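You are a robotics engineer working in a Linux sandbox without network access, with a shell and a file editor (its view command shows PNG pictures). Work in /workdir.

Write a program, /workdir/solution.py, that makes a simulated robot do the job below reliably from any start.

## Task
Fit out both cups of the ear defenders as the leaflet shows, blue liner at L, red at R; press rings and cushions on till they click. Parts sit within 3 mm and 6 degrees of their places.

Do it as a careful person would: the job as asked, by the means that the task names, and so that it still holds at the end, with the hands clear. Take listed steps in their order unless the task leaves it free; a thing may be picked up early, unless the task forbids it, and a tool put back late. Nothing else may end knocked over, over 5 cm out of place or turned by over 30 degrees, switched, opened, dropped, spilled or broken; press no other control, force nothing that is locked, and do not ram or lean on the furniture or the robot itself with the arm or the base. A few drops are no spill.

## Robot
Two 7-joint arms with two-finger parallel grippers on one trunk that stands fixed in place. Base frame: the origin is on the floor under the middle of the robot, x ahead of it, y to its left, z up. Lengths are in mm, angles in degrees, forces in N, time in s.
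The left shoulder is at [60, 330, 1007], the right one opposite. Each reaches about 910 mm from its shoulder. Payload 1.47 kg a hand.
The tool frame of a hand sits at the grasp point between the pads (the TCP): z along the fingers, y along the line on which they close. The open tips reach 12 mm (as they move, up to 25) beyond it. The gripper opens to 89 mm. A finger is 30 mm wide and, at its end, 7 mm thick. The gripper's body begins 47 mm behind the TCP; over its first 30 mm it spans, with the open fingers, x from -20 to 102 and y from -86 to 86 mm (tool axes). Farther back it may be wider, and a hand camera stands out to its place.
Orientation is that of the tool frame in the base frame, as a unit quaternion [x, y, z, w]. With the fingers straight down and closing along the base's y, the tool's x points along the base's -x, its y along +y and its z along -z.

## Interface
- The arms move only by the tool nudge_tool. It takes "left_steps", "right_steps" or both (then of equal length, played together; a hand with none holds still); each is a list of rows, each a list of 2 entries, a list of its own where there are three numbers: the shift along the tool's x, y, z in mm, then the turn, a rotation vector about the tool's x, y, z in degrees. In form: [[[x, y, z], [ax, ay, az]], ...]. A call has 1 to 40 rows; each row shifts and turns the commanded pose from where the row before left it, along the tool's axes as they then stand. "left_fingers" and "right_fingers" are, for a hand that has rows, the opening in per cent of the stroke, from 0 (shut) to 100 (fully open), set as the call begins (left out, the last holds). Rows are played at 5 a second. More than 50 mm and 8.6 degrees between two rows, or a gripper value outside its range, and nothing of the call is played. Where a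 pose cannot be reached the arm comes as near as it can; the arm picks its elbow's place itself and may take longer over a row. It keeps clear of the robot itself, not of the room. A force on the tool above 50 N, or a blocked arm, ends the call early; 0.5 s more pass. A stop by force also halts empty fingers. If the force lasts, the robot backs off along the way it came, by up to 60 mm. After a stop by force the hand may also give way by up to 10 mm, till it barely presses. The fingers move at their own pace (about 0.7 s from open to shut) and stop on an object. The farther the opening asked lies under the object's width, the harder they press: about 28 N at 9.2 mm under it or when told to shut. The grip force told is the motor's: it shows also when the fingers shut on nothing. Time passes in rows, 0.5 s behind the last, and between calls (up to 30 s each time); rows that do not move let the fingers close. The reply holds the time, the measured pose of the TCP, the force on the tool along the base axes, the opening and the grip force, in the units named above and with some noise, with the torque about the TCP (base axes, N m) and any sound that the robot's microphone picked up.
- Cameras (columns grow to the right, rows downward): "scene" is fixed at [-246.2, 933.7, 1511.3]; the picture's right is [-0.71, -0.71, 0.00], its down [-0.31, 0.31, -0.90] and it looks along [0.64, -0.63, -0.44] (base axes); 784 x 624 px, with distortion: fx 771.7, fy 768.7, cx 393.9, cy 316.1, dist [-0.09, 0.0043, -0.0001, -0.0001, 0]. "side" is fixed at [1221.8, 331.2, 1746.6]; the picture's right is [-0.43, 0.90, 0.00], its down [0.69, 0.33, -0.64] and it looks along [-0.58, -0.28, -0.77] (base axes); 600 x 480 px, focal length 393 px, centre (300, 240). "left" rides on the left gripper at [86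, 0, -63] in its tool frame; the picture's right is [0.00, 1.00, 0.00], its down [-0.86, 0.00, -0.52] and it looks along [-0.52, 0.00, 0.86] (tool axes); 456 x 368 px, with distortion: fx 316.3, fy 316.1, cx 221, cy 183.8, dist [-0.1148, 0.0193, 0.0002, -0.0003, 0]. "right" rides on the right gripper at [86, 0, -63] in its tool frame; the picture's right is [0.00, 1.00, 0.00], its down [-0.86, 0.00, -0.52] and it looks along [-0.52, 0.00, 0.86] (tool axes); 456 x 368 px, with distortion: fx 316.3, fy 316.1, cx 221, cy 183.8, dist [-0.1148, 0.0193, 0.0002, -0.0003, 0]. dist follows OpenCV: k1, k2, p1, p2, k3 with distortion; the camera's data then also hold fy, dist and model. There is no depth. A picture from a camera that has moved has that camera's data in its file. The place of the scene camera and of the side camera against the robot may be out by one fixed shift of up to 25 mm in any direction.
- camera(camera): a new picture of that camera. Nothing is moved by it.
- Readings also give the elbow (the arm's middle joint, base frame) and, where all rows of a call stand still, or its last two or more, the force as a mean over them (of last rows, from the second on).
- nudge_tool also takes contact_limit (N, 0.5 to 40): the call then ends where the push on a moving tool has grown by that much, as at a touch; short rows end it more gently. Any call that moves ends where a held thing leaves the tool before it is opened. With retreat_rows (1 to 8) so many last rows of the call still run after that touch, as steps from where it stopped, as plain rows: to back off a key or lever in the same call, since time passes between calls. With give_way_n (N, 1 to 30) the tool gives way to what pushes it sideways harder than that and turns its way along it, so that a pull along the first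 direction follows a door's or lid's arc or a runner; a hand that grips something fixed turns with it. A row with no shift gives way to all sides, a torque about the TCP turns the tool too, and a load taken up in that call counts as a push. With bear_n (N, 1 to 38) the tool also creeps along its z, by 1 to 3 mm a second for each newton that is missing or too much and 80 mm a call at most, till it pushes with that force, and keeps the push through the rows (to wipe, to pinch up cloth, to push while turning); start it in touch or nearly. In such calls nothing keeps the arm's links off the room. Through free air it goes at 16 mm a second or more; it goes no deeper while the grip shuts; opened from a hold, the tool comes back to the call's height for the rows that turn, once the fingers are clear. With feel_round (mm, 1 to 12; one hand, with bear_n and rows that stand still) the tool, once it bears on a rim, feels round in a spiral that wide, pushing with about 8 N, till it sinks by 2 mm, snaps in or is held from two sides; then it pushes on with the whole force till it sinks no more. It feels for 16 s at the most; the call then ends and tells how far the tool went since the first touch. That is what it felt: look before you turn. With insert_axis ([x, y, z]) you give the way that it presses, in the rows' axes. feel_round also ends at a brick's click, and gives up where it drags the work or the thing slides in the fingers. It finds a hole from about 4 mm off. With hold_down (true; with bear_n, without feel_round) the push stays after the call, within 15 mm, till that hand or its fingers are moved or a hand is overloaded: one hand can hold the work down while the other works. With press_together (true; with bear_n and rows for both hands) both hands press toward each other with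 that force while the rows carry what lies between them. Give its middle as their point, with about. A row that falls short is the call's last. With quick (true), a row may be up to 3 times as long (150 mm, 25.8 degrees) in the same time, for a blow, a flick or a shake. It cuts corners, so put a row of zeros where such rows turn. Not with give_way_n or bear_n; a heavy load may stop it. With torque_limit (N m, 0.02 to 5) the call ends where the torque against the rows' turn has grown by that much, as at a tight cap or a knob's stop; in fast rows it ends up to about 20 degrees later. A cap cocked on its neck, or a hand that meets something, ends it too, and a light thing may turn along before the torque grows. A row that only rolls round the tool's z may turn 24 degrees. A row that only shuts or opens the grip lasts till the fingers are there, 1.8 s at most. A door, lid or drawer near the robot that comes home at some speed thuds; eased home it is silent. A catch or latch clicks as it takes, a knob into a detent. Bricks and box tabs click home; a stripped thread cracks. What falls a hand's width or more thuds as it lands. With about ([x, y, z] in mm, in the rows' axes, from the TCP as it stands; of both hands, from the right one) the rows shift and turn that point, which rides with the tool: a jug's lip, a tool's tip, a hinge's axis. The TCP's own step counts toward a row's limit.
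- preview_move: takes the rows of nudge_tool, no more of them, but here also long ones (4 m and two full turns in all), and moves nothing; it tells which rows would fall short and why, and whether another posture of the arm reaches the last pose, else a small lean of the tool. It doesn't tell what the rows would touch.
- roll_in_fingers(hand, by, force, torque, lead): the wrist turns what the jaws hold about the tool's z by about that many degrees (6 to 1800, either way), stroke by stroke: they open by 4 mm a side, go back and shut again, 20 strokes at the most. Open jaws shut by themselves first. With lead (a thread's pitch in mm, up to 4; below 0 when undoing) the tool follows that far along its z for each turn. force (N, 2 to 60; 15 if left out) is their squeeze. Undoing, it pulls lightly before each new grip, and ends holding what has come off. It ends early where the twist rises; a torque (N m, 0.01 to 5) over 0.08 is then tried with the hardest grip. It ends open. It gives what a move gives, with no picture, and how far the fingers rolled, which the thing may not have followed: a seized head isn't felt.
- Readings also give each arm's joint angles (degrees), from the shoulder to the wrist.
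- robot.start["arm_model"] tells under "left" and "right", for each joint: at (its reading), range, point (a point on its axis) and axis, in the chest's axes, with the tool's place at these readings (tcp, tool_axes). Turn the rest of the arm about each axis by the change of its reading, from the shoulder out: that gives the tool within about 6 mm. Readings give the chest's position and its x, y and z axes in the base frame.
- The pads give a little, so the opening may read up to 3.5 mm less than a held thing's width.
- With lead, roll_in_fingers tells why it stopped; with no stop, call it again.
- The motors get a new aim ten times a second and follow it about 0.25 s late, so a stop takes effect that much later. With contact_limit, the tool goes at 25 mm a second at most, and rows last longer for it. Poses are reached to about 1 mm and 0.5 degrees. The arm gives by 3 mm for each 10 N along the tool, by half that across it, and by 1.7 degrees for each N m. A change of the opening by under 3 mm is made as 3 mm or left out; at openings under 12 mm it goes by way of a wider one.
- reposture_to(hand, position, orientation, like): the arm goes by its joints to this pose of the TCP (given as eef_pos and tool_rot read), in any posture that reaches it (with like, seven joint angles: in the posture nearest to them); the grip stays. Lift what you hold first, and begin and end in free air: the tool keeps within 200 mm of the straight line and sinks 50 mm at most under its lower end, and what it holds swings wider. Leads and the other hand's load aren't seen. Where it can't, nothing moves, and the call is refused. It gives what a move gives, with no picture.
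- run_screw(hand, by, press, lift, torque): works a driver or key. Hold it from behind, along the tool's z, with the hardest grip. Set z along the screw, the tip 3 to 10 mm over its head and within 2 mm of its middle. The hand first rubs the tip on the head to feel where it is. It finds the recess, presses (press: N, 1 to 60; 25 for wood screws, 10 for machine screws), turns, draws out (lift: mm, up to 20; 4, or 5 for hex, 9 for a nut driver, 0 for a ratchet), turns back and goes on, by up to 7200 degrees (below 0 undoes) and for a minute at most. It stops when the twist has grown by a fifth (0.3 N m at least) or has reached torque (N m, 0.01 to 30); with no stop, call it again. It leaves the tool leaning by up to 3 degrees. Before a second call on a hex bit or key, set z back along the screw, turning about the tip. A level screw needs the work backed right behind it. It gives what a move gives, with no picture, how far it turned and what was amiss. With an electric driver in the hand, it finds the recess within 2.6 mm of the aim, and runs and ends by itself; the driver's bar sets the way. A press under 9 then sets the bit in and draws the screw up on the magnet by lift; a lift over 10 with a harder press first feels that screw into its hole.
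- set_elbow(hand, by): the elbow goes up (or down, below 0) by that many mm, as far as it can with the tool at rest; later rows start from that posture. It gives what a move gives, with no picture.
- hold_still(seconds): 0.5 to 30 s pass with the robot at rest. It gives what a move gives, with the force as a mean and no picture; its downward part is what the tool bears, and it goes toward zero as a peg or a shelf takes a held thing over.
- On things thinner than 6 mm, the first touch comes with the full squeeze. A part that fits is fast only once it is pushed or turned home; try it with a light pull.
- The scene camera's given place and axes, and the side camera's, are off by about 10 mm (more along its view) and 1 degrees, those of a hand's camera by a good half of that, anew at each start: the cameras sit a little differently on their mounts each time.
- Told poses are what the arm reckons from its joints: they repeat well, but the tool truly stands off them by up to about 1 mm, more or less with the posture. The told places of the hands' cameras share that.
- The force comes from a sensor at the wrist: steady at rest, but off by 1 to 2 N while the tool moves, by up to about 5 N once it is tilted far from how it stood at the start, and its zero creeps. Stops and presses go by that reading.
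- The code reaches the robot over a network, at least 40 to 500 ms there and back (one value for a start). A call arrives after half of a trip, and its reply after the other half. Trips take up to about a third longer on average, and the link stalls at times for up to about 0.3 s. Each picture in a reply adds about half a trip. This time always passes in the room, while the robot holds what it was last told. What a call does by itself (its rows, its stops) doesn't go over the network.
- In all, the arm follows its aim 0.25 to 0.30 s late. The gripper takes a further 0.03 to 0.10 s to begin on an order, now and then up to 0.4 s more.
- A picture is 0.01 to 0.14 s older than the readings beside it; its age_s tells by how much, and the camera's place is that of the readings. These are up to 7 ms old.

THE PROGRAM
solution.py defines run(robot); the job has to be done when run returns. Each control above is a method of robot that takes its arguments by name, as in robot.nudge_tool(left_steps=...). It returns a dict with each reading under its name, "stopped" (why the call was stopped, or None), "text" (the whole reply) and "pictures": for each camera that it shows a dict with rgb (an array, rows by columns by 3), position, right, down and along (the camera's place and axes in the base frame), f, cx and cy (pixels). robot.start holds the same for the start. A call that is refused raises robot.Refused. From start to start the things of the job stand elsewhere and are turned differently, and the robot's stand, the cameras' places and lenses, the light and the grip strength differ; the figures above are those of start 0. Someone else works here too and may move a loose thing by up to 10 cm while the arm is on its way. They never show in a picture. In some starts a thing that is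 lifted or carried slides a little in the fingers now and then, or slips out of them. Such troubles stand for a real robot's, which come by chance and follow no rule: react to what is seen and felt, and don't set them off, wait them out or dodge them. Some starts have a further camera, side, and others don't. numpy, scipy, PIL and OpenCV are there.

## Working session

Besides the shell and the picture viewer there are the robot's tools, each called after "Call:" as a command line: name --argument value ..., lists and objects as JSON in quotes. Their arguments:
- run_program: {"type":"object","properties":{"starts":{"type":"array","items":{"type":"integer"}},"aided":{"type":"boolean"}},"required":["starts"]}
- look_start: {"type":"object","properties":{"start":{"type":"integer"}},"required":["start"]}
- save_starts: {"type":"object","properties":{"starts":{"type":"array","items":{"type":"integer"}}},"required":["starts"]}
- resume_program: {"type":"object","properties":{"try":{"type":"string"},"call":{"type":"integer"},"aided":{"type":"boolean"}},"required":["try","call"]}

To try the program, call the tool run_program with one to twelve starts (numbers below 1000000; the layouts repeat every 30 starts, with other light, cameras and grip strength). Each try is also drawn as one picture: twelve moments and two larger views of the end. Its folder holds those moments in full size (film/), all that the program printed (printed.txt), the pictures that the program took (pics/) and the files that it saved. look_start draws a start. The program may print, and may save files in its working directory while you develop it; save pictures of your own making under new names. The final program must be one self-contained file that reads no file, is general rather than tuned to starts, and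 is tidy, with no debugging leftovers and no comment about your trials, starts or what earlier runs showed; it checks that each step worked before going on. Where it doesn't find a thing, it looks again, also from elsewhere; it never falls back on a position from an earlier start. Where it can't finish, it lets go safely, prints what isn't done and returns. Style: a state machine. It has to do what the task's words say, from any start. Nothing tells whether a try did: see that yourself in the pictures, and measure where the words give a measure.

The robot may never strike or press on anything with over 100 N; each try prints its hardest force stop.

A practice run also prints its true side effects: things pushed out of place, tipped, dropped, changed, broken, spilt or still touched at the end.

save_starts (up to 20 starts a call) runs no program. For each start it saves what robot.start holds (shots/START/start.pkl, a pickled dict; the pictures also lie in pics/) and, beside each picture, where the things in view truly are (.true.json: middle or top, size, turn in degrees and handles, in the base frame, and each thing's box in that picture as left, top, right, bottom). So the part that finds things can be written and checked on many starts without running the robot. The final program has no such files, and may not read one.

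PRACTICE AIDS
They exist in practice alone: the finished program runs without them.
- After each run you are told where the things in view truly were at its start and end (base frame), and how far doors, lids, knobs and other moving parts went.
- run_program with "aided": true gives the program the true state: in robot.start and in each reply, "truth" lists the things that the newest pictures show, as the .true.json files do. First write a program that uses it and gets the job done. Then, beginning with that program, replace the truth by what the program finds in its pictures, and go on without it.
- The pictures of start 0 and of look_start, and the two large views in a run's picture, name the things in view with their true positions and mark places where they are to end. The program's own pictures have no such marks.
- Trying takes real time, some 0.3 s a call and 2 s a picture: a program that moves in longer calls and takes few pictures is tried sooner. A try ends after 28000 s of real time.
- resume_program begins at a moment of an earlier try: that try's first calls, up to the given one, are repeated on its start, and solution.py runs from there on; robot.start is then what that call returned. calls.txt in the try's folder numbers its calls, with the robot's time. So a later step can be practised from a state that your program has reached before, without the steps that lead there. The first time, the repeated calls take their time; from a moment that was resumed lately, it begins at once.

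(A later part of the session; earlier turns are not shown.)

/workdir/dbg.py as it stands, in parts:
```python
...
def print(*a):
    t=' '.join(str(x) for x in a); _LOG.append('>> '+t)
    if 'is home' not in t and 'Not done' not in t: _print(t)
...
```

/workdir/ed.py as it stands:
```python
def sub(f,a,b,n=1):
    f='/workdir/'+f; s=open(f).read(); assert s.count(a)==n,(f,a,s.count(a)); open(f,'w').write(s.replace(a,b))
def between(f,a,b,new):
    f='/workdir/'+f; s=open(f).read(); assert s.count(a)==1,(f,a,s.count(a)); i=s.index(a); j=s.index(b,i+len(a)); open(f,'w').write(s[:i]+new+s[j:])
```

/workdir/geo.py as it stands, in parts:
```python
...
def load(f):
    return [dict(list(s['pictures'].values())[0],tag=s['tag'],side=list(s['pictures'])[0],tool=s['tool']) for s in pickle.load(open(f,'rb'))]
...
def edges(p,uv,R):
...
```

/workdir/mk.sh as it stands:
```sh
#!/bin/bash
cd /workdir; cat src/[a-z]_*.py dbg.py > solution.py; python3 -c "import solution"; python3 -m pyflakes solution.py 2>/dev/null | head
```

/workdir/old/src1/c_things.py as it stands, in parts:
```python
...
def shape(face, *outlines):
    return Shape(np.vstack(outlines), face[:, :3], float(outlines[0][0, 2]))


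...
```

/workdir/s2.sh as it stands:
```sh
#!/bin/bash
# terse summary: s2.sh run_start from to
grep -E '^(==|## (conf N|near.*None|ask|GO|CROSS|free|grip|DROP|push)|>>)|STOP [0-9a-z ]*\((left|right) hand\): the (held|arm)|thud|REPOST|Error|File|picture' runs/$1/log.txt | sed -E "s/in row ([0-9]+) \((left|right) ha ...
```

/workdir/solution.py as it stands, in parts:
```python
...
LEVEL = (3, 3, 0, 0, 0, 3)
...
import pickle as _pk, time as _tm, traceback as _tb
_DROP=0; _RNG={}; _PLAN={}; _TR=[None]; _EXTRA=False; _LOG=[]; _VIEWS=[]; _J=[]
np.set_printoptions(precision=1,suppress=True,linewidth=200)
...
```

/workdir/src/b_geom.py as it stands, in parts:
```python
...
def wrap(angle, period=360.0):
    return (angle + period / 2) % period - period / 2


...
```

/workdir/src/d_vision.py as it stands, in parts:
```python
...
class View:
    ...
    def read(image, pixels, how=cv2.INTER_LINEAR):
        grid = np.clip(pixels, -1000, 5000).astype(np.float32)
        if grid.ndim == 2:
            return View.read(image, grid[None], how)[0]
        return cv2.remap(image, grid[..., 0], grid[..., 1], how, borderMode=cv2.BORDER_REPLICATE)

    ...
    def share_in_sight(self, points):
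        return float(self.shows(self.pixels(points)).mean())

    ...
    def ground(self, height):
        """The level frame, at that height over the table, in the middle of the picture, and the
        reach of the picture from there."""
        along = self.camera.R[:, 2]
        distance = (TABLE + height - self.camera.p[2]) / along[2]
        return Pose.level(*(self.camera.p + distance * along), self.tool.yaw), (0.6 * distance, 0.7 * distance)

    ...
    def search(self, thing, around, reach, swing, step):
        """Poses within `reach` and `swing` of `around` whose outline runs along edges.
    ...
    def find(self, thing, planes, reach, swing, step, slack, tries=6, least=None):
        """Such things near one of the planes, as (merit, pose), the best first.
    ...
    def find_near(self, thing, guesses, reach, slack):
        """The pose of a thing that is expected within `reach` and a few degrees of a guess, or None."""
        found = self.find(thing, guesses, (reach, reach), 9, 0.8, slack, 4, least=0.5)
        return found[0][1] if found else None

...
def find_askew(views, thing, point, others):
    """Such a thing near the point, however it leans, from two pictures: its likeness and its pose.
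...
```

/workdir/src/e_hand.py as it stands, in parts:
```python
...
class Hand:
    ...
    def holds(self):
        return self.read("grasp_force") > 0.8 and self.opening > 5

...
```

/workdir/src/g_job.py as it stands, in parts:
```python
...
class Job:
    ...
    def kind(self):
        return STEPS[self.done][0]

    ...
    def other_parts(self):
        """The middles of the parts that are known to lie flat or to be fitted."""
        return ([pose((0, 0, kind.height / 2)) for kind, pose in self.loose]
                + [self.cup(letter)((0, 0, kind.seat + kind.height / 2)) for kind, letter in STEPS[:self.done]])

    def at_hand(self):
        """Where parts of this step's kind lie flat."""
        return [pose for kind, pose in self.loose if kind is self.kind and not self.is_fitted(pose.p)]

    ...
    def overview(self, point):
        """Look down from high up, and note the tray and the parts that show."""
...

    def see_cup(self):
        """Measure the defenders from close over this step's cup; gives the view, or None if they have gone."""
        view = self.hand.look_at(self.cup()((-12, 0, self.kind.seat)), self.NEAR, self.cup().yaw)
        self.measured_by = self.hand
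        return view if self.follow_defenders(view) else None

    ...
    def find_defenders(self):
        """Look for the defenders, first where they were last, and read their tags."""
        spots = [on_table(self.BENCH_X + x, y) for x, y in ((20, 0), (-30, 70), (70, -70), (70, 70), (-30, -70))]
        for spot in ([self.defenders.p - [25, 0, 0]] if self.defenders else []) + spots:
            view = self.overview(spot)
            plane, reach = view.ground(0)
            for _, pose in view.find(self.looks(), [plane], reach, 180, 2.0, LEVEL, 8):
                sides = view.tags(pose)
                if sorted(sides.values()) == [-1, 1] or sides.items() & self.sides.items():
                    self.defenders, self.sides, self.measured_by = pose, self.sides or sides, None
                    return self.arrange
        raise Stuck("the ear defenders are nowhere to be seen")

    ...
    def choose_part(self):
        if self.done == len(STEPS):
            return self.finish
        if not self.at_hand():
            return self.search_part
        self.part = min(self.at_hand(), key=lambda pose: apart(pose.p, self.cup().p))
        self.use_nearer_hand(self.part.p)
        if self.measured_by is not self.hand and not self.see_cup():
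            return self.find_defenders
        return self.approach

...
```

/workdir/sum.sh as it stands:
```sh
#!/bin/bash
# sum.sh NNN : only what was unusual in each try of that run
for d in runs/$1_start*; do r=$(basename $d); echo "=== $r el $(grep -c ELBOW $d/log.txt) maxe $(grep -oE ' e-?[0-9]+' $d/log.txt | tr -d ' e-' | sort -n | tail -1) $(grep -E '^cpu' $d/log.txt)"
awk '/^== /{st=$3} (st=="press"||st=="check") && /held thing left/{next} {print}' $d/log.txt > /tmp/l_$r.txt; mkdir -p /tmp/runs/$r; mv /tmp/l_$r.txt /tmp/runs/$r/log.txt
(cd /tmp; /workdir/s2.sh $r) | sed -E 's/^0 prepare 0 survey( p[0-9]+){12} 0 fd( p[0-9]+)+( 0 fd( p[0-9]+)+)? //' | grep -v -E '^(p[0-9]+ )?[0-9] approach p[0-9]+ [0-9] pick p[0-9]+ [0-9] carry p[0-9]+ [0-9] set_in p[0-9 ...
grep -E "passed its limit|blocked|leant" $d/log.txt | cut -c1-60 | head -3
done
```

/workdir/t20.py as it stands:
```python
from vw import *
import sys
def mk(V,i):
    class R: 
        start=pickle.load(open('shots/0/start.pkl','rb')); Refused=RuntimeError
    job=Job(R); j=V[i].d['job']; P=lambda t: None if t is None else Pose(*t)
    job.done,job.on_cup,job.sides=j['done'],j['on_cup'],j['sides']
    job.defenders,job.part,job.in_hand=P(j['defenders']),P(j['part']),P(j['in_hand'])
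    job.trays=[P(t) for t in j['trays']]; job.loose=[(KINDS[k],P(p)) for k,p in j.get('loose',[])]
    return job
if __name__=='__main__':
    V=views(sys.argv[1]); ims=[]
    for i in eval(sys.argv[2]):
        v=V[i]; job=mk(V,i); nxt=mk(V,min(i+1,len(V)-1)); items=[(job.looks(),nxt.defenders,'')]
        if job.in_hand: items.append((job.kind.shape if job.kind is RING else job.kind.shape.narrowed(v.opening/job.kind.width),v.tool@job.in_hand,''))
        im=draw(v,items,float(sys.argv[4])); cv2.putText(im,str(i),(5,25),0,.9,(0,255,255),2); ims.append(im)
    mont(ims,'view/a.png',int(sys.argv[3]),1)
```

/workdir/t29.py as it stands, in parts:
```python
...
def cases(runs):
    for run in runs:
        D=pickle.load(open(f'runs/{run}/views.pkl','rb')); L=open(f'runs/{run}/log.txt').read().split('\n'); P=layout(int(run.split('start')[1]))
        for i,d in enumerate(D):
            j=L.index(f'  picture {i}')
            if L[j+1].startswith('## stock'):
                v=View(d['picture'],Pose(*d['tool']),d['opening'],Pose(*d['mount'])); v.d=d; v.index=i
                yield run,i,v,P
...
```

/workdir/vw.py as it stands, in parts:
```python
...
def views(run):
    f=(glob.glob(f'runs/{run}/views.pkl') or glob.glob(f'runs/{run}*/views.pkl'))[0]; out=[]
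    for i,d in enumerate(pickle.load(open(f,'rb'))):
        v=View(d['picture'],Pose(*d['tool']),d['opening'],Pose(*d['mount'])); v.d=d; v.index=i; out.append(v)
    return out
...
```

```bash
cd /workdir && cat > t30.py <<'E'
from t20 import *
for run in [r.split('/')[1] for a in sys.argv[1:] for r in sorted(glob.glob(f'runs/{a}*'))]:
    L=open(f'runs/{run}/log.txt').read().split('\n')
    if not any(l.startswith('## askew') for l in L): continue
    V=views(run)
    for n,l in enumerate(L):
        if not l.startswith('## askew'): continue
        i=int(L[n-1].split()[1])-1; job=mk(V,i); vs=V[i:i+2]
        pt=(vs[0].ground(25)[0].p+vs[1].ground(25)[0].p)/2
        k,p=find_askew(vs,job.kind.shape,pt,job.other_parts())
        thr=np.clip(job.kind.shape.least,.55,.66)
        print(run[:3],run[9:],i,job.kind.name[:3],'OK ' if k>thr else '-- ',f'{k:.2f}',p((0,0,job.kind.shape.level/2)).round().astype(int),round(wrap(p.yaw,180)),round(p.tilt),'| was',' '.join(l[9:].split())[:95],flush=True)
E
export OMP_NUM_THREADS=1; (timeout 570 python3 t30.py 022 019 020 > /tmp/a1.txt 2>&1 &); timeout 570 python3 t30.py 016_start101 016_start38 017 016_start103 > /tmp/a2.txt 2>&1; cat /tmp/a1.txt /tmp/a2.txt | sed -E 's/ +/ /g; s/\[ /[/g'
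```

```text
022 50 54 cus OK 0.83 [586 -260 759] 3 1 | was 0.83 [586.2 -259.8 759.3] y3 t1
022 50 61 cus -- 0.00 [686 43 805] -13 23 | was 0.92 [687.6 45.6 797.1] y2 t1
022 50 64 cus -- 0.00 [679 49 790] -3 9 | was 0.82 [681.6 49. 797.7] y-1 t1
022 58 17 dam OK 0.92 [713 273 762] 4 2 | was 0.92 [712.7 272.6 761.8] y4 t2
022 58 49 cla -- 0.00 [682 102 786] 1 1 | was 0.99 [681.9 102.2 786.2] y1 t1
022 59 46 cla -- 0.00 [638 3 786] 4 0 | was 0.99 [637.5 2.5 785.7] y4 t0
022 60 43 red OK 0.84 [649 -94 788] -15 12 | was 0.83 [649.4 -94.4 788. ] y-15 t12
022 60 72 cus -- 0.00 [837 -307 796] 23 69 | was 0.53 [822.7 -323.9 760.2] y50 t69
022 61 48 cla -- 0.00 [685 116 786] 12 1 | was 0.96 [684.9 115.7 785.9] y12 t1
022 61 51 cla -- 0.00 [676 117 786] 11 0 | was 1.00 [676.2 117.1 786.3] y12 t0
022 61 56 cla -- 0.22 [680 72 787] 47 51 | was 0.47 [677.6 62.5 769. ] y-84 t59
022 61 58 cla -- 0.45 [605 -152 780] -3 80 | was 0.31 [608.2 -153.3 788.4] y-0 t68
022 61 60 cla -- 0.34 [718 -158 778] -1 74 | was 0.25 [723.2 -163.1 756. ] y-5 t52
022 61 62 cla -- 0.00 [599 238 796] 70 70 | was 0.92 [590.1 237. 771.9] y78 t72
022 61 65 cla -- 0.00 [592 285 784] -85 69 | was 0.97 [586.8 285.5 770.4] y-88 t75
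022 61 68 cla -- 0.00 [587 309 773] -88 69 | was 0.93 [581.2 326.2 755.9] y-79 t76
022 61 71 cla -- 0.55 [619 363 779] 4 68 | was 0.52 [626.1 362.2 786.7] y2 t67
022 61 74 cla -- 0.40 [625 340 828] -42 67 | was 0.53 [623.7 363.1 779. ] y3 t68
022 61 76 cla -- 0.00 [528 461 783] 43 69 | was 0.66 [519.6 462.5 762.5] y47 t69
022 61 79 cla -- 0.25 [483 488 773] -76 36 | was 0.28 [481.2 495.8 766.4] y-74 t48
022 61 82 cla -- 0.26 [482 480 770] -7 22 | was 0.26 [481.8 493.9 767.8] y-78 t45
022 61 85 cla -- 0.33 [549 466 822] -81 47 | was 0.34 [544.2 512.8 814.4] y55 t50
016 101 22 dam OK 0.77 [662 107 781] -6 51 | was at [668. 115. 780.] 0.60 [662.2 114.6 773.5] y-9.5 t45.4 TRUE pad[662.0, 108.0, 780.0] y18 t52
016 101 25 dam OK 0.77 [663 108 781] -6 51 | was at [668. 114. 750.] 0.68 [666. 113.9 780.6] y1.1 t17.8 TRUE pad[662.0, 108.0, 780.0] y18 t52
016 101 28 dam OK 0.78 [663 108 781] -6 51 | was at [668. 114. 750.] 0.63 [668. 115.4 785.2] y5.3 t20.5 TRUE pad[663.0, 108.0, 780.0] y18 t52
016 101 31 dam OK 0.76 [664 108 781] -8 51 | was at [669. 114. 750.] 0.65 [667.5 114.8 781.4] y0.3 t18.7 TRUE pad[664.0, 108.0, 780.0] y16 t52
016 38 22 dam OK 0.92 [697 222 767] -3 9 | was at [696. 222. 759.] 0.96 [695.2 221.7 758.8] y-3.3 t10.9 TRUE pad[695.0, 222.0, 767.0] y-3 t9
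016 38 61 red OK 0.97 [674 -13 773] 5 2 | was at [672. -13. 765.] 1.00 [673.9 -13.4 768.6] y4.3 t1.9 TRUE pad[675.0, -14.0, 762.0] y5 t0 iner
016 38 70 cla OK 0.97 [674 -159 764] -3 8 | was at [673. -159. 758.] 0.97 [673.8 -158.5 758.9] y-3.1 t8.1 TRUE ring[673.0, -160.0, 765.0] y-4
016 38 84 cla OK 0.88 [606 -15 787] 5 8 | was at [602. -15. 765.] 0.88 [606.4 -15.5 781.6] y4.6 t8.4 TRUE ring[605.0, -15.0, 789.0] y5 t9
016 38 120 cus OK 0.60 [600 69 768] 1 12 | was at [599. 68. 759.] 0.62 [600.7 69.7 762.3] y1.1 t11.4 TRUE hion[598.0, 69.0, 768.0] y4 t165
016 38 124 cus OK 0.58 [600 69 768] 1 12 | was at [599. 69. 758.] 0.58 [600.6 69.8 762.3] y1.2 t12.1 TRUE hion[598.0, 69.0, 768.0] y4 t165
017 104 20 dam OK 0.78 [703 41 784] -9 46 | was 0.78 [703.4 40.7 784.2] y-9 t46 TRUE pad[703.0, 40.0, 784.0] y-9 t46
017 104 33 dam OK 0.94 [624 51 785] -8 0 | was 0.94 [624.1 51. 784.9] y-8 t0 TRUE pad[624.0, 51.0, 785.0] y-9 t2
017 104 44 blu OK 0.93 [629 84 773] -7 20 | was 0.93 [629. 83.6 773.2] y-7 t20 TRUE iner[629.0, 84.0, 774.0] y-9 t19
017 104 57 red OK 0.82 [612 -51 774] -15 48 | was 0.58 [611.6 -51.7 773.4] y-15 t39 TRUE iner[613.0, -51.0, 774.0] y-3 t48
017 104 60 red OK 0.89 [617 -45 768] -10 32 | was 0.90 [617.3 -45.3 767.9] y-10 t32 TRUE iner[618.0, -45.0, 768.0] y-8 t32
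017 104 63 red OK 0.89 [617 -45 767] -10 32 | was 0.89 [617. -45.1 767.2] y-10 t32 TRUE iner[618.0, -45.0, 768.0] y-8 t32
017 104 66 red OK 0.99 [607 -39 754] -30 3 | was 0.97 [606.7 -38.9 753.7] y-30 t3 TRUE iner[607.0, -39.0, 755.0] y-30 t0
017 105 22 dam OK 0.88 [610 70 784] 0 2 | was 0.92 [609.9 69.7 784.3] y0 t2 TRUE pad[610.0, 70.0, 785.0] y0 t2
017 105 34 dam OK 0.72 [703 -64 777] 2 25 | was 0.71 [703. -63.7 777. ] y2 t26 TRUE pad[704.0, -63.0, 777.0] y2 t29
017 105 48 blu OK 0.91 [611 68 780] 0 2 | was 0.91 [611.4 67.8 779.9] y0 t2 TRUE iner[611.0, 68.0, 782.0] y0 t1
017 105 53 blu OK 0.95 [612 67 781] 0 0 | was 0.95 [612. 67.4 781.1] y-0 t0 TRUE iner[612.0, 68.0, 782.0] y0 t1
017 105 64 red OK 0.84 [701 -64 785] 4 14 | was 0.84 [700.9 -64. 785.1] y4 t14 TRUE pad[711.0, -64.0, 762.0] y1 t0 iner[702.0, -63.0, 786.0] y4
017 105 67 red OK 0.88 [701 -64 785] 4 14 | was 0.90 [700.8 -64.1 785.3] y4 t14 TRUE pad[711.0, -64.0, 762.0] y1 t0 iner[702.0, -63.0, 786.0] y
017 105 81 cla OK 0.85 [650 67 788] -2 9 | was 0.85 [650.3 67.2 787.9] y-2 t9 TRUE ring[650.0, 68.0, 790.0] y-2 t10
017 105 95 cla OK 0.97 [627 -148 773] 1 17 | was 0.97 [627.4 -147.9 772.8] y1 t17 TRUE hion[638.0, -190.0, 763.0] y2 t0 ring[628.0, -147.0, 775
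017 105 110 cus OK 0.75 [636 68 791] 0 16 | was 0.75 [636.3 67.9 790.6] y0 t17 TRUE hion[636.0, 69.0, 794.0] y-1 t15
017 105 125 cus OK 0.78 [681 -65 795] -1 19 | was 0.78 [681.3 -65.3 795.4] y-1 t19 TRUE hion[681.0, -65.0, 799.0] y-1 t18
016 103 20 dam -- 0.53 [704 233 785] -1 76 | was at [705. 231. 765.]
Traceback (most recent call last):
 File "/workdir/t30.py", line 8, in <module>
 i=int(L[n-1].split()[1])-1; job=mk(V,i); vs=V[i:i+2]
 ~~~^^^^^^^^^^^^^^^^^^^
ValueError: invalid literal for int() with base 10: 'askew'
```

```bash
cd /workdir && python3 - <<'E'
from ed import *
sub('src/g_job.py','''                view = self.overview(spot)
                if len(self.at_hand()) >= wanted:
                    return self.choose_part
''','''                view = self.overview(spot)
                if self.defenders_gone(view):
                    return self.find_defenders
                if len(self.at_hand()) >= wanted:
                    return self.choose_part
''')
sub('src/g_job.py','''    def see_cup(self):''','''    def defenders_gone(self, view):
        """Whether the picture shows their place, but not them."""
        looks = self.looks()
        return (view.share_in_sight(self.defenders(looks.edges[:, :3])) > 0.6
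                and not view.find_near(looks, [self.defenders], 12, LEVEL))

    def see_cup(self):''')
E
cat > t31.py <<'E'
from t20 import *
for run in [r.split('/')[1] for a in sys.argv[1:] for r in sorted(glob.glob(f'runs/{a}*'))]:
    D=pickle.load(open(f'runs/{run}/views.pkl','rb'))
    ids=[i for i,d in enumerate(D) if d['state']=='search_part' and d['tool'][0][2]>950]
    if not ids: continue
    V=views(run); o=[]
    for i in ids:
        job=mk(V,i); v=V[i]; L=job.looks(); s=v.share_in_sight(job.defenders(L.edges[:,:3]))
        if s>.6:
            f=v.find(L,[job.defenders],(12,12),9,.8,LEVEL,4,least=.01); o.append((i,round(s,2),round(f[0][0],2) if f else None))
    print(run,o)
E
timeout 500 python3 t31.py 017 019 022; ./mk.sh
```

```text
017_start104 [(19, 1.0, 0.7), (32, 1.0, 0.73), (42, 1.0, 0.83), (56, 1.0, 0.84)]
017_start105 [(20, 1.0, 0.74), (32, 1.0, 0.77), (46, 1.0, 0.65), (51, 1.0, 0.68), (63, 1.0, 0.69), (80, 1.0, 0.69), (93, 0.87, 0.71), (108, 1.0, 0.66), (123, 1.0, 0.73)]
019_start45 [(63, 0.8, None)]
019_start46 []
019_start48 []
019_start49 [(28, 1.0, 0.79), (31, 1.0, 0.82), (32, 0.77, 0.82), (36, 0.99, 0.8), (39, 1.0, 0.81), (40, 0.77, 0.79)]
022_start50 [(60, 1.0, 0.8), (63, 1.0, 0.79)]
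022_start58 [(48, 0.99, 0.79)]
022_start59 [(45, 1.0, 0.82)]
022_start60 [(30, 0.79, 0.75), (40, 1.0, 0.7)]
022_start61 [(47, 1.0, 0.65), (55, 0.89, 0.66)]
022_start62 [(32, 1.0, 0.8)]
```

Call:
run_program --starts '[50,58,61,64,65,66,67,68]'

```text
start 50: the program ran to its end; ended at 458 s after 262 calls; force stops 0; side effects: none; picture: runs/023_start50/film.png
truly, at the start (base frame, mm): ear defenders middle [695.0, -49.0, 768.0], turned 14.0 degrees; damper pad middle [702.0, 305.0, 762.0], turned -89.0 degrees; cup liner middle [593.0, 217.0, 759.0], turned -96.0 degrees; damper pad middle [697.0, 212.0, 762.0], turned -96.0 degrees; cup liner middle [598.0, 311.0, 759.0], turned -90.0 degrees; clamp ring middle [692.0, -251.0, 762.0], turned -82.0 degrees; ear cushion middle [586.0, -260.0, 763.0], turned -87.0 degrees; clamp ring middle [700.0, -347.0, 762.0], turned -87.0 degrees; ear cushion middle [594.0, -356.0, 763.0], turned -83.0 degrees; foam tray middle [647.0, 261.0, 755.0], turned -93.0 degrees; cushion tray middle [643.0, -304.0, 755.0], turned -85.0 degrees
truly, at the end (base frame, mm): ear defenders middle [635.0, -22.0, 768.0], turned -87.0 degrees; damper pad middle [692.0, -85.0, 762.0], turned -86.0 degrees; cup liner middle [684.0, 47.0, 775.0], turned -88.0 degrees; damper pad middle [685.0, 47.0, 762.0], turned -86.0 degrees; cup liner middle [691.0, -86.0, 775.0], turned -87.0 degrees; clamp ring middle [685.0, 47.0, 788.0], turned -88.0 degrees; ear cushion middle [685.0, 47.0, 800.0], turned -87.0 degrees; clamp ring middle [692.0, -85.0, 788.0], turned -87.0 degrees; ear cushion middle [692.0, -85.0, 800.0], turned -87.0 degrees; cushion tray middle [643.0, -304.0, 755.0], turned -85.0 degrees; foam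 tray middle [647.0, 261.0, 755.0], turned -93.0 degrees; leaflet middle [882.0, -420.0, 883.0], turned -90.0 degrees; case lid middle [854.0, 322.0, 769.0], turned to -0.0 degrees (shut 0.0, open 170.0); spare case middle [854.0, 322.0, 759.0], turned -83.0 degrees; case lid middle [853.0, 242.0, 769.0], turned to -0.0 degrees (shut 0.0, open 170.0); spare case middle [853.0, 242.0, 759.0], turned -96.0 degrees
truly, parts that move: case lid turns from 0 (shut) to 170 (open) degrees: -0 at the start, -0 to -0 on the way, -0 at the end; case lid turns from 0 (shut) to 170 (open) degrees: -0 at the start, -0 to -0 on the way, -0 at the end; case lid turns from 0 (shut) to 170 (open) degrees: -0 at the start, -0 to -0 on the way, -0 at the end; case lid turns from 0 (shut) to 170 (open) degrees: -0 at the start, -0 to -0 on the way, -0 at the end; case lid turns from 0 (shut) to 170 (open) degrees: -0 at the start, -0 to -0 on the way, -0 at the end; case lid turns from 0 (shut) to 170 (open) degrees: -0 at the start, -0 to -0 on the way, -0 at the end
Both cups are fitted out.

start 58: the program ran to its end; ended at 450 s after 266 calls; force stops 0; side effects: none; picture: runs/023_start58/film.png
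truly, at the start (base frame, mm): ear defenders middle [680.0, 55.0, 768.0], turned 173.0 degrees; damper pad middle [702.0, 365.0, 762.0], turned -80.0 degrees; cup liner middle [610.0, 260.0, 759.0], turned -87.0 degrees; damper pad middle [713.0, 272.0, 762.0], turned -87.0 degrees; cup liner middle [599.0, 353.0, 759.0], turned -81.0 degrees; clamp ring middle [701.0, -187.0, 762.0], turned -90.0 degrees; ear cushion middle [595.0, -182.0, 763.0], turned -95.0 degrees; clamp ring middle [696.0, -283.0, 762.0], turned -95.0 degrees; ear cushion middle [590.0, -278.0, 763.0], turned -91.0 degrees; foam tray middle [656.0, 312.0, 755.0], turned -84.0 degrees
truly, at the end (base frame, mm): ear defenders middle [629.0, 35.0, 768.0], turned -88.0 degrees; damper pad middle [685.0, -29.0, 762.0], turned -88.0 degrees; cup liner middle [680.0, 102.0, 775.0], turned -88.0 degrees; damper pad middle [680.0, 103.0, 762.0], turned -88.0 degrees; cup liner middle [684.0, -29.0, 775.0], turned -88.0 degrees; clamp ring middle [680.0, 103.0, 788.0], turned -88.0 degrees; ear cushion middle [680.0, 103.0, 800.0], turned -88.0 degrees; clamp ring middle [685.0, -29.0, 788.0], turned -88.0 degrees; ear cushion middle [685.0, -29.0, 800.0], turned -89.0 degrees; foam tray middle [656.0, 312.0, 755.0], turned -84.0 degrees; cushion tray middle [645.0, -233.0, 755.0], turned -93.0 degrees; leaflet middle [882.0, -370.0, 883.0], turned -90.0 degrees; case lid middle [854.0, 372.0, 769.0], turned to -0.0 degrees (shut 0.0, open 170.0); spare case middle [854.0, 372.0, 759.0], turned -83.0 degrees; case lid middle [853.0, 292.0, 769.0], turned to -0.0 degrees (shut 0.0, open 170.0); spare case middle [853.0, 292.0, 759.0], turned -96.0 degrees
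truly, parts that move: case lid turns from 0 (shut) to 170 (open) degrees: -0 at the start, -0 to -0 on the way, -0 at the end; case lid turns from 0 (shut) to 170 (open) degrees: -0 at the start, -0 to -0 on the way, -0 at the end; case lid turns from 0 (shut) to 170 (open) degrees: -0 at the start, -0 to -0 on the way, -0 at the end; case lid turns from 0 (shut) to 170 (open) degrees: -0 at the start, -0 to -0 on the way, -0 at the end; case lid turns from 0 (shut) to 170 (open) degrees: -0 at the start, -0 to -0 on the way, -0 at the end; case lid turns from 0 (shut) to 170 (open) degrees: -0 at the start, -0 to -0 on the way, -0 at the end
Both cups are fitted out.

start 61: the program ran to its end; ended at 464 s after 272 calls; force stops 0; side effects: none; picture: runs/023_start61/film.png
truly, at the start (base frame, mm): ear defenders middle [712.0, 12.0, 768.0], turned -82.0 degrees; damper pad middle [734.0, 320.0, 762.0], turned -84.0 degrees; cup liner middle [634.0, 222.0, 759.0], turned -91.0 degrees; damper pad middle [738.0, 226.0, 762.0], turned -91.0 degrees; cup liner middle [630.0, 316.0, 759.0], turned -85.0 degrees; clamp ring middle [706.0, -205.0, 762.0], turned -90.0 degrees; ear cushion middle [600.0, -199.0, 763.0], turned -95.0 degrees; clamp ring middle [700.0, -300.0, 762.0], turned -95.0 degrees; ear cushion middle [595.0, -295.0, 763.0], turned -91.0 degrees; foam tray middle [684.0, 271.0, 755.0], turned -88.0 degrees
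truly, at the end (base frame, mm): ear defenders middle [659.0, 8.0, 768.0], turned -86.0 degrees; damper pad middle [717.0, -54.0, 762.0], turned -85.0 degrees; cup liner middle [706.0, 78.0, 775.0], turned -87.0 degrees; damper pad middle [707.0, 77.0, 762.0], turned -86.0 degrees; cup liner middle [716.0, -54.0, 775.0], turned -87.0 degrees; clamp ring middle [707.0, 77.0, 788.0], turned -85.0 degrees; ear cushion middle [707.0, 77.0, 800.0], turned -85.0 degrees; clamp ring middle [717.0, -54.0, 788.0], turned -85.0 degrees; ear cushion middle [717.0, -54.0, 800.0], turned -86.0 degrees; foam tray middle [684.0, 271.0, 755.0], turned -88.0 degrees; cushion tray middle [650.0, -250.0, 755.0], turned -93.0 degrees; leaflet middle [882.0, -370.0, 883.0], turned -90.0 degrees; case lid middle [854.0, 372.0, 769.0], turned to -0.0 degrees (shut 0.0, open 170.0); spare case middle [854.0, 372.0, 759.0], turned -83.0 degrees; case lid middle [853.0, 292.0, 769.0], turned to -0.0 degrees (shut 0.0, open 170.0); spare case middle [853.0, 292.0, 759.0], turned -96.0 degrees
truly, parts that move: case lid turns from 0 (shut) to 170 (open) degrees: -0 at the start, -0 to -0 on the way, -0 at the end; case lid turns from 0 (shut) to 170 (open) degrees: -0 at the start, -0 to -0 on the way, -0 at the end; case lid turns from 0 (shut) to 170 (open) degrees: -0 at the start, -0 to -0 on the way, -0 at the end; case lid turns from 0 (shut) to 170 (open) degrees: -0 at the start, -0 to -0 on the way, -0 at the end; case lid turns from 0 (shut) to 170 (open) degrees: -0 at the start, -0 to -0 on the way, -0 at the end; case lid turns from 0 (shut) to 170 (open) degrees: -0 at the start, -0 to -0 on the way, -0 at the end
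Both cups are fitted out.

start 64: the program ran to its end; ended at 471 s after 255 calls; force stops 0; side effects: none; picture: runs/023_start64/film.png
truly, at the start (base frame, mm): ear defenders middle [665.0, -20.0, 768.0], turned -87.0 degrees; damper pad middle [708.0, 300.0, 762.0], turned -88.0 degrees; cup liner middle [601.0, 209.0, 759.0], turned -95.0 degrees; damper pad middle [705.0, 206.0, 762.0], turned -95.0 degrees; cup liner middle [604.0, 303.0, 759.0], turned -89.0 degrees; clamp ring middle [687.0, -224.0, 762.0], turned -86.0 degrees; ear cushion middle [581.0, -225.0, 763.0], turned -91.0 degrees; clamp ring middle [688.0, -320.0, 762.0], turned -91.0 degrees; ear cushion middle [582.0, -321.0, 763.0], turned -87.0 degrees; foam tray middle [655.0, 255.0, 755.0], turned -92.0 degrees
truly, at the end (base frame, mm): ear defenders middle [672.0, -14.0, 768.0], turned -85.0 degrees; damper pad middle [731.0, -75.0, 762.0], turned -85.0 degrees; cup liner middle [719.0, 57.0, 775.0], turned -85.0 degrees; damper pad middle [719.0, 57.0, 762.0], turned -85.0 degrees; cup liner middle [731.0, -75.0, 775.0], turned -86.0 degrees; clamp ring middle [720.0, 56.0, 788.0], turned -86.0 degrees; ear cushion middle [720.0, 56.0, 800.0], turned -85.0 degrees; clamp ring middle [730.0, -75.0, 788.0], turned -87.0 degrees; ear cushion middle [730.0, -75.0, 800.0], turned -86.0 degrees; cushion tray middle [635.0, -273.0, 755.0], turned -89.0 degrees; foam tray middle [655.0, 255.0, 755.0], turned -92.0 degrees; leaflet middle [882.0, -420.0, 883.0], turned -90.0 degrees; case lid middle [854.0, 322.0, 769.0], turned to -0.0 degrees (shut 0.0, open 170.0); spare case middle [854.0, 322.0, 759.0], turned -83.0 degrees; case lid middle [853.0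, 242.0, 769.0], turned to -0.0 degrees (shut 0.0, open 170.0); spare case middle [853.0, 242.0, 759.0], turned -96.0 degrees
truly, parts that move: case lid turns from 0 (shut) to 170 (open) degrees: -0 at the start, -0 to -0 on the way, -0 at the end; case lid turns from 0 (shut) to 170 (open) degrees: -0 at the start, -0 to -0 on the way, -0 at the end; case lid turns from 0 (shut) to 170 (open) degrees: -0 at the start, -0 to -0 on the way, -0 at the end; case lid turns from 0 (shut) to 170 (open) degrees: -0 at the start, -0 to -0 on the way, -0 at the end; case lid turns from 0 (shut) to 170 (open) degrees: -0 at the start, -0 to -0 on the way, -0 at the end
Both cups are fitted out.

start 65: the program ran to its end; ended at 453 s after 274 calls; force stops 0; side effects: none; picture: runs/023_start65/film.png
truly, at the start (base frame, mm): ear defenders middle [628.0, 1.0, 768.0], turned -93.0 degrees; damper pad middle [662.0, 349.0, 762.0], turned -85.0 degrees; cup liner middle [559.0, 253.0, 759.0], turned -92.0 degrees; damper pad middle [663.0, 255.0, 762.0], turned -92.0 degrees; cup liner middle [558.0, 347.0, 759.0], turned -86.0 degrees; clamp ring middle [648.0, -211.0, 762.0], turned -90.0 degrees; ear cushion middle [542.0, -204.0, 763.0], turned -95.0 degrees; clamp ring middle [642.0, -307.0, 762.0], turned -95.0 degrees; ear cushion middle [537.0, -300.0, 763.0], turned -91.0 degrees; foam tray middle [611.0, 301.0, 755.0], turned -89.0 degrees; cushion tray middle [592.0, -255.0, 755.0], turned -93.0 degrees
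truly, at the end (base frame, mm): ear defenders middle [641.0, 6.0, 768.0], turned -94.0 degrees; damper pad middle [689.0, -64.0, 762.0], turned -94.0 degrees; cup liner middle [698.0, 67.0, 775.0], turned -94.0 degrees; damper pad middle [698.0, 68.0, 762.0], turned -94.0 degrees; cup liner middle [689.0, -64.0, 775.0], turned -93.0 degrees; clamp ring middle [699.0, 68.0, 788.0], turned -93.0 degrees; ear cushion middle [699.0, 68.0, 800.0], turned -93.0 degrees; clamp ring middle [690.0, -63.0, 788.0], turned -94.0 degrees; ear cushion middle [690.0, -63.0, 800.0], turned -94.0 degrees; foam tray middle [611.0, 301.0, 755.0], turned -89.0 degrees; cushion tray middle [593.0, -255.0, 755.0], turned -93.0 degrees; leaflet middle [832.0, -370.0, 883.0], turned -90.0 degrees; case lid middle [804.0, 372.0, 769.0], turned to -0.0 degrees (shut 0.0, open 170.0); spare case middle [804.0, 372.0, 759.0], turned -83.0 degrees; case lid middle [803.0, 292.0, 769.0], turned to -0.0 degrees (shut 0.0, open 170.0); spare case middle [803.0, 292.0, 759.0], turned -96.0 degrees
truly, parts that move: case lid turns from 0 (shut) to 170 (open) degrees: -0 at the start, -0 to -0 on the way, -0 at the end; case lid turns from 0 (shut) to 170 (open) degrees: -0 at the start, -0 to -0 on the way, -0 at the end; case lid turns from 0 (shut) to 170 (open) degrees: -0 at the start, -0 to -0 on the way, -0 at the end; case lid turns from 0 (shut) to 170 (open) degrees: -0 at the start, -0 to -0 on the way, -0 at the end; case lid turns from 0 (shut) to 170 (open) degrees: -0 at the start, -0 to -0 on the way, -0 at the end; case lid turns from 0 (shut) to 170 (open) degrees: -0 at the start, -0 to -0 on the way, -0 at the end
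Both cups are fitted out.

start 66: the program ran to its end; ended at 473 s after 278 calls; force stops 0; side effects: none; picture: runs/023_start66/film.png
truly, at the start (base frame, mm): ear defenders middle [588.0, 6.0, 768.0], turned -99.0 degrees; damper pad middle [671.0, 312.0, 762.0], turned -86.0 degrees; cup liner middle [566.0, 219.0, 759.0], turned -93.0 degrees; damper pad middle [670.0, 218.0, 762.0], turned -93.0 degrees; cup liner middle [567.0, 313.0, 759.0], turned -87.0 degrees; clamp ring middle [642.0, -200.0, 762.0], turned -88.0 degrees; ear cushion middle [536.0, -198.0, 763.0], turned -93.0 degrees; clamp ring middle [641.0, -296.0, 762.0], turned -93.0 degrees; ear cushion middle [535.0, -294.0, 763.0], turned -89.0 degrees; foam tray middle [619.0, 266.0, 755.0], turned -90.0 degrees; cushion tray middle [589.0, -247.0, 755.0], turned -91.0 degrees
truly, at the end (base frame, mm): ear defenders middle [596.0, 10.0, 768.0], turned -98.0 degrees; damper pad middle [638.0, -63.0, 762.0], turned -98.0 degrees; cup liner middle [657.0, 68.0, 775.0], turned -99.0 degrees; damper pad middle [658.0, 67.0, 762.0], turned -98.0 degrees; cup liner middle [638.0, -62.0, 775.0], turned -97.0 degrees; clamp ring middle [658.0, 68.0, 788.0], turned -98.0 degrees; ear cushion middle [658.0, 68.0, 800.0], turned -97.0 degrees; clamp ring middle [639.0, -63.0, 788.0], turned -98.0 degrees; ear cushion middle [639.0, -63.0, 800.0], turned -99.0 degrees; foam tray middle [619.0, 266.0, 755.0], turned -90.0 degrees; cushion tray middle [589.0, -247.0, 755.0], turned -91.0 degrees; leaflet middle [832.0, -370.0, 883.0], turned -90.0 degrees; case lid middle [804.0, 372.0, 769.0], turned to -0.0 degrees (shut 0.0, open 170.0); spare case middle [804.0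, 372.0, 759.0], turned -83.0 degrees; case lid middle [803.0, 292.0, 769.0], turned to -0.0 degrees (shut 0.0, open 170.0); spare case middle [803.0, 292.0, 759.0], turned -96.0 degrees
truly, parts that move: case lid turns from 0 (shut) to 170 (open) degrees: -0 at the start, -0 to -0 on the way, -0 at the end; case lid turns from 0 (shut) to 170 (open) degrees: -0 at the start, -0 to -0 on the way, -0 at the end; case lid turns from 0 (shut) to 170 (open) degrees: -0 at the start, -0 to -0 on the way, -0 at the end; case lid turns from 0 (shut) to 170 (open) degrees: -0 at the start, -0 to -0 on the way, -0 at the end; case lid turns from 0 (shut) to 170 (open) degrees: -0 at the start, -0 to -0 on the way, -0 at the end
Both cups are fitted out.

start 67: the program ran to its end; ended at 457 s after 263 calls; force stops 0; side effects: none; picture: runs/023_start67/film.png
truly, at the start (base frame, mm): ear defenders middle [737.0, 77.0, 768.0], turned -103.0 degrees; damper pad middle [771.0, 403.0, 762.0], turned -79.0 degrees; cup liner middle [680.0, 296.0, 759.0], turned -86.0 degrees; damper pad middle [783.0, 310.0, 762.0], turned -86.0 degrees; cup liner middle [668.0, 390.0, 759.0], turned -80.0 degrees; clamp ring middle [736.0, -148.0, 762.0], turned -87.0 degrees; ear cushion middle [630.0, -148.0, 763.0], turned -92.0 degrees; clamp ring middle [736.0, -244.0, 762.0], turned -92.0 degrees; ear cushion middle [630.0, -244.0, 763.0], turned -88.0 degrees
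truly, at the end (base frame, mm): ear defenders middle [662.0, 36.0, 768.0], turned -79.0 degrees; damper pad middle [726.0, -19.0, 762.0], turned -80.0 degrees; cup liner middle [702.0, 110.0, 775.0], turned -80.0 degrees; damper pad middle [702.0, 111.0, 762.0], turned -80.0 degrees; cup liner middle [726.0, -19.0, 775.0], turned -79.0 degrees; clamp ring middle [702.0, 111.0, 788.0], turned -79.0 degrees; ear cushion middle [702.0, 111.0, 800.0], turned -79.0 degrees; clamp ring middle [726.0, -19.0, 788.0], turned -80.0 degrees; ear cushion middle [726.0, -19.0, 800.0], turned -80.0 degrees; foam tray middle [725.0, 350.0, 755.0], turned -83.0 degrees; cushion tray middle [683.0, -196.0, 755.0], turned -90.0 degrees; leaflet middle [932.0, -320.0, 883.0], turned -90.0 degrees; case lid middle [903.0, 342.0, 769.0], turned to -0.0 degrees (shut 0.0, open 170.0); case lid middle [904.0, 422.0, 769.0], turned to -0.0 degrees (shut 0.0, open 170.0); spare case middle [903.0, 342.0, 759.0], turned -96.0 degrees; spare case middle [904.0, 422.0, 759.0], turned -83.0 degrees
truly, parts that move: case lid turns from 0 (shut) to 170 (open) degrees: -0 at the start, -0 to -0 on the way, -0 at the end; case lid turns from 0 (shut) to 170 (open) degrees: -0 at the start, -0 to -0 on the way, -0 at the end; case lid turns from 0 (shut) to 170 (open) degrees: -0 at the start, -0 to -0 on the way, -0 at the end; case lid turns from 0 (shut) to 170 (open) degrees: -0 at the start, -0 to -0 on the way, -0 at the end; case lid turns from 0 (shut) to 170 (open) degrees: -0 at the start, -0 to -0 on the way, -0 at the end
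Both cups are fitted out.

start 68: the program ran to its end; ended at 508 s after 284 calls; force stops 0; side effects: none; picture: runs/023_start68/film.png
truly, at the start (base frame, mm): ear defenders middle [702.0, 16.0, 768.0], turned 73.0 degrees; damper pad middle [737.0, 327.0, 762.0], turned -90.0 degrees; cup liner middle [627.0, 241.0, 759.0], turned -97.0 degrees; damper pad middle [731.0, 234.0, 762.0], turned -97.0 degrees; cup liner middle [634.0, 335.0, 759.0], turned -91.0 degrees; clamp ring middle [701.0, -195.0, 762.0], turned -89.0 degrees; ear cushion middle [595.0, -192.0, 763.0], turned -94.0 degrees; clamp ring middle [698.0, -291.0, 762.0], turned -94.0 degrees; ear cushion middle [592.0, -288.0, 763.0], turned -90.0 degrees; cushion tray middle [646.0, -241.0, 755.0], turned -92.0 degrees; foam tray middle [682.0, 284.0, 755.0], turned -94.0 degrees
truly, at the end (base frame, mm): ear defenders middle [619.0, 50.0, 768.0], turned -84.0 degrees; damper pad middle [679.0, -10.0, 762.0], turned -84.0 degrees; cup liner middle [665.0, 121.0, 775.0], turned -85.0 degrees; damper pad middle [666.0, 121.0, 762.0], turned -85.0 degrees; cup liner middle [678.0, -9.0, 775.0], turned -85.0 degrees; clamp ring middle [666.0, 121.0, 788.0], turned -84.0 degrees; ear cushion middle [666.0, 121.0, 800.0], turned -84.0 degrees; clamp ring middle [678.0, -10.0, 788.0], turned -84.0 degrees; ear cushion middle [678.0, -10.0, 800.0], turned -84.0 degrees; foam tray middle [682.0, 284.0, 755.0], turned -94.0 degrees; cushion tray middle [646.0, -241.0, 755.0], turned -92.0 degrees; leaflet middle [882.0, -370.0, 883.0], turned -90.0 degrees; case lid middle [854.0, 372.0, 769.0], turned to -0.0 degrees (shut 0.0, open 170.0); spare case middle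 [854.0, 372.0, 759.0], turned -83.0 degrees; case lid middle [853.0, 292.0, 769.0], turned to -0.0 degrees (shut 0.0, open 170.0); spare case middle [853.0, 292.0, 759.0], turned -96.0 degrees
truly, parts that move: case lid turns from 0 (shut) to 170 (open) degrees: -0 at the start, -0 to -0 on the way, -0 at the end; case lid turns from 0 (shut) to 170 (open) degrees: -0 at the start, -0 to -0 on the way, -0 at the end; case lid turns from 0 (shut) to 170 (open) degrees: -0 at the start, -0 to -0 on the way, -0 at the end; case lid turns from 0 (shut) to 170 (open) degrees: -0 at the start, -0 to -0 on the way, -0 at the end; case lid turns from 0 (shut) to 170 (open) degrees: -0 at the start, -0 to -0 on the way, -0 at the end
Both cups are fitted out.
```

```bash
cd /workdir && sed -i "s/s\/^0 prepare 0 survey( p\[0-9\]+){12} 0 fd/s\/^0 prepare( 0 survey( p[0-9]+){6}){2} 0 survey 0 fd/" sum.sh && ./sum.sh 023 | cut -c1-300; grep -h -A1 ' n3 o4[0-9] ' runs/023_*/log.txt | grep -oE 'o4[0-9]|op[0-9.]+ g[0-9.]+' | tr '\n' ' ' | cut -c1-1500
```

```text
=== 023_start50 el 2 maxe 424 cpu 51
=== 023_start58 el 1 maxe 355 cpu 52
6 approach p53 6 pick p54 6 carry p55 6 set_in p56 p57 6 check p58 6 press 6 check p59 | >> The cushion HOME
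=== 023_start61 el 1 maxe 362 cpu 55
6 approach p53 6 pick p54 | near m-1.00 None
6 search_part p55 6 approach p56 6 pick p57 6 carry p58 6 set_in p59 6 check p60 6 press 6 check p61 | >> The cushion HOME
=== 023_start64 el 2 maxe 361 cpu 49
=== 023_start65 el 0 maxe 331 cpu 54
7 approach p57 7 pick p58 7 carry p59 7 set_in p60 7 put_down | free place [643 -210 754]
7 fd p61 p62 7 approach p63 7 pick p64 7 carry p65 7 set_in p66 7 check p67 7 press 7 check p68 | >> The cushion HOME
=== 023_start66 el 0 maxe 340 cpu 57
1 approach p20 1 pick p21 1 carry p22 1 set_in p23 p24 1 check p25 1 press 1 check p26 | >> The damper pad HOME
6 approach p52 6 pick p53 | near m-1.00 None
6 search_part p54 6 approach p55 6 pick | grip right ('left wall', 0, -8, 0) c10 o30 s7 of [582 -222 754] y-1.9 t0.0
p56 6 put_down | free place [574 -199 754]
6 fd p57 p58 6 approach p59 6 pick p60 6 carry p61 6 set_in p62 6 check p63 6 press 6 check p64 | >> The cushion HOME
=== 023_start67 el 1 maxe 406 cpu 53
p40 4 approach p41 4 pick p42 4 carry p43 4 set_in p44 4 check p45 4 press | STOP 12: the arm was blocked
4 check p46 | >> The clamp ring HOME
6 approach p53 6 pick p54 6 carry p55 6 set_in p56 p57 6 check p58 6 press 6 check p59 | >> The cushion HOME
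  316 r n12  be31 [701.  107.8 791.2] y8 l27 op42.0 g0.3 F[-
=== 023_start68 el 3 maxe 411 cpu 60
0 fd p16 p17 0 approach p18 0 pick p19 0 carry p20 0 set_in p21 0 check p22 0 press 0 check p23 | >> The damper pad HOME
1 approach p24 1 pick p25 | near m-1.00 None
1 search_part p26 1 approach p27 1 pick p28 1 carry p29 1 set_in p30 1 check p31 1 press 1 check p32 | >> The damper pad HOME
o44 op45.5 g3.1 op45.5 g3.8 o44 op45.5 g4.0 op45.5 g3.9 o45 op45.5 g1.4 op46.0 g1.6 o45 op45.5 g1.7 op46.0 g2.5 o44 op45.6 g2.6 op45.6 g3.5 o44 op45.6 g3.1 op45.6 g4.2 o45 op45.6 g2.5 op45.6 g1.5 o45 op45.6 g1.9 op45.6 g1.6 o44 op46.0 g4.2 op46.0 g3.4 o44 op45.5 g3.5 op45.5 g3.4 o45 op45.5 g2.2 op46.0 g1.8 o45 op46.0 g2.1 op46.0 g1.4 o44 op45.5 g3.8 op45.5 g3.9 o44 op45.5 g3.5 op45.5 g3.6 o45 op45.5 g1.6 op45.9 g1.5 o45 op45.5 g1.4 op45.5 g1.7 o44 op46.1 g3.4 op46.1 g3.9 o44 op45.7 g3.9 op45.7 g4.1 o45 op45.7 g2.1 op46.1 g2.2 o45 op45.7 g1.9 op45.7 g2.6 o44 op45.6 g3.6 op45.6 g3.7 o44 op45.6 g3.9 op45.6 g3.4 o45 op45.6 g2.1 op46.0 g1.3 o45 op46.0 g2.0 op46.0 g1.9 o44 op45.6 g3.8 op45.6 g3.6 o44 op46.0 g4.0 op46.0 g3.3 o45 op45.6 g1.9 op45.6 g2.4 o45 op45.6 g2.1 op45.6 g2.9 o44 op45.6 g3.5 op45.6 g3.5 o44 op45.6 g3.3 op45.6 g3.5 o45 op46.0 g1.9 op46.0 g2.1 o45 op45.6 g1.8 op46.0 g1.8 
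```

```bash
cd /workdir && python3 - <<'E'
import re,glob,numpy as np
e=[];l=[]
for f in glob.glob('runs/0[12][90-9]_*/log.txt'):
    st=k=None
    for x in open(f):
        if x.startswith('== ') and x.split()[1].isdigit(): k,st=int(x.split()[1]),x.split()[2]
        m=re.search(r' op([\d.]+) g([\d.]+)',x)
        if not m: continue
        op,g=map(float,m.groups())
        if st in('approach','check','survey','find_defenders') : e.append(g)
        if st in('carry','set_in') and k in(2,3) and 43<op<48 and 'left the' not in x: l.append(g)
print(len(e),np.percentile(e,[50,90,99,99.9,100])); print(len(l),np.mean(l),np.std(l),np.sort(l)[:25])
E
grep -n -B8 -A6 "arm was blocked" runs/023_start67/log.txt | cut -c1-210 | sed -E 's/ +/ /g'; sed -n '/== 7 carry/,/== 7 find_def/p' runs/023_start65/log.txt | head -20 | sed -E 's/ +/ /g' | cut -c1-170
```

```text
2178 [ 0.1    0.1    0.423 22.7   23.1  ]
328 1.8634146341463416 0.299903315770653 [1.1 1.1 1.3 1.3 1.3 1.3 1.3 1.3 1.3 1.3 1.3 1.3 1.4 1.4 1.4 1.4 1.4 1.4
 1.4 1.4 1.4 1.4 1.5 1.5 1.5]
282- 306 r n4 o89 [656. 93.9 863.9] y9 l20 op88.8 g0.1 F[0 0 0] j[ 31 48 11 67 -23 49 40] e-193 
283- picture 45
284-## near m0.69 [663.7 32.8 750. ] y8.7 t0.0 d [-0.2 0.5 0. ] [0. 0. 0.]
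285-## conf same 1.00 1.00
286-== 4 press
287- 308 r n4 o46 [693.3 103.4 820.9] y9 l25 op46.4 g0.0 F[0 0 0] j[ 32 55 8 62 -26 43 42] e-181 
288- 310 r n6 co4 [693.5 103.7 803.2] y9 l25 op46.4 g0.0 F[ 0 1 -1] j[ 32 56 7 62 -26 42 43] e-179 
289- 312 r n14 co3 [693.8 104. 792.1] y9 l25 op46.4 g0.4 F[0 0 1] j[ 32 57 7 62 -26 41 43] e-177 STOP in row 8 (right hand): the force on the tool changed by as much as 
290: 316 r n12 be31 [701. 107.8 791.2] y8 l27 op42.0 g0.3 F[-1 0 3] j[ 33 58 6 62 -26 38 44] e-175 STOP in row 12 (right hand): the arm was blocked; the commanded pose is {'heard': 'snap'}
291- 318 r n4 [701. 107.4 819.6] y8 l27 op46.0 g0.1 F[ 0 0 -1] j[ 33 56 6 62 -26 41 43] e-178 
292-== 4 check
293- 319 r n4 o89 [654.9 94.4 863.9] y9 l20 op88.8 g0.0 F[0 0 0] j[ 32 48 10 68 -22 49 40] e-191 
294- picture 46
295-## near m0.76 [669.8 35.9 750. ] y8.2 t0.0 d [6.5 2.2 0. ] [ 0. 0. -0.5]
296-## conf same 1.00 1.00
== 7 carry
 386 r n7 [ 527.1 -299.3 808.9] y-1 l20 op58.3 g6.3 F[0 0 0] j[ 17 5 -13 144 -3 11 8] e-319 
 390 r n15 [627.7 -60.5 811.4] y-4 l20 op58.3 g5.6 F[0 0 0] j[ 35 30 -9 105 -12 29 42] e-226 
 picture 59
## conf same 0.80 0.80 0.85
## near m0.97 [684.7 -64.3 750. ] y-3.0 t0.0 d [-0.1 0.2 0. ] [0. 0. 1.4]
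## conf same 1.00 1.00
== 7 set_in
 392 r n7 [676.3 -63.6 808. ] y-4 l19 op67.7 g27.7 F[0 0 0] j[ 31 38 -7 92 -10 34 37] e-220 
 picture 60
## conf same 0.78 0.77 -
== 7 recover
 394 r n4 [675.9 -63.7 827.5] y-4 l19 op68.0 g28.4 F[0 0 0] j[31 37 -7 91 -9 36 37] e-224 
== 7 put_down
## free place [ 643. -210.2 754. ]
 397 r n10 [ 634.3 -210. 827.2] y0 l20 op68.0 g27.7 F[0 0 0] j[ 17 21 -5 117 -7 22 19] e-288 
 401 r n19 co3 [ 634.4 -209.9 762. ] y0 l20 op68.0 g28.2 F[0 0 0] j[ 18 29 -6 118 -7 14 20] e-278 
 402 r n3 o79 [ 633.3 -209.9 764.9] y0 l20 op78.8 g0.0 F[0 0 0] j[ 18 29 -6 118 -7 14 20] e-278 
== 7 find_defenders
== 7 carry
```

```bash
cd /workdir && sed -i 's/self.read("grasp_force") > 0.8/self.read("grasp_force") > 0.7/' src/e_hand.py && mkdir -p old/v14 && cp src/*.py old/v14/ && ./mk.sh; sed -i 's/^_DROP=0;/_DROP=0.6;/' solution.py
```

```text
(no output)
```

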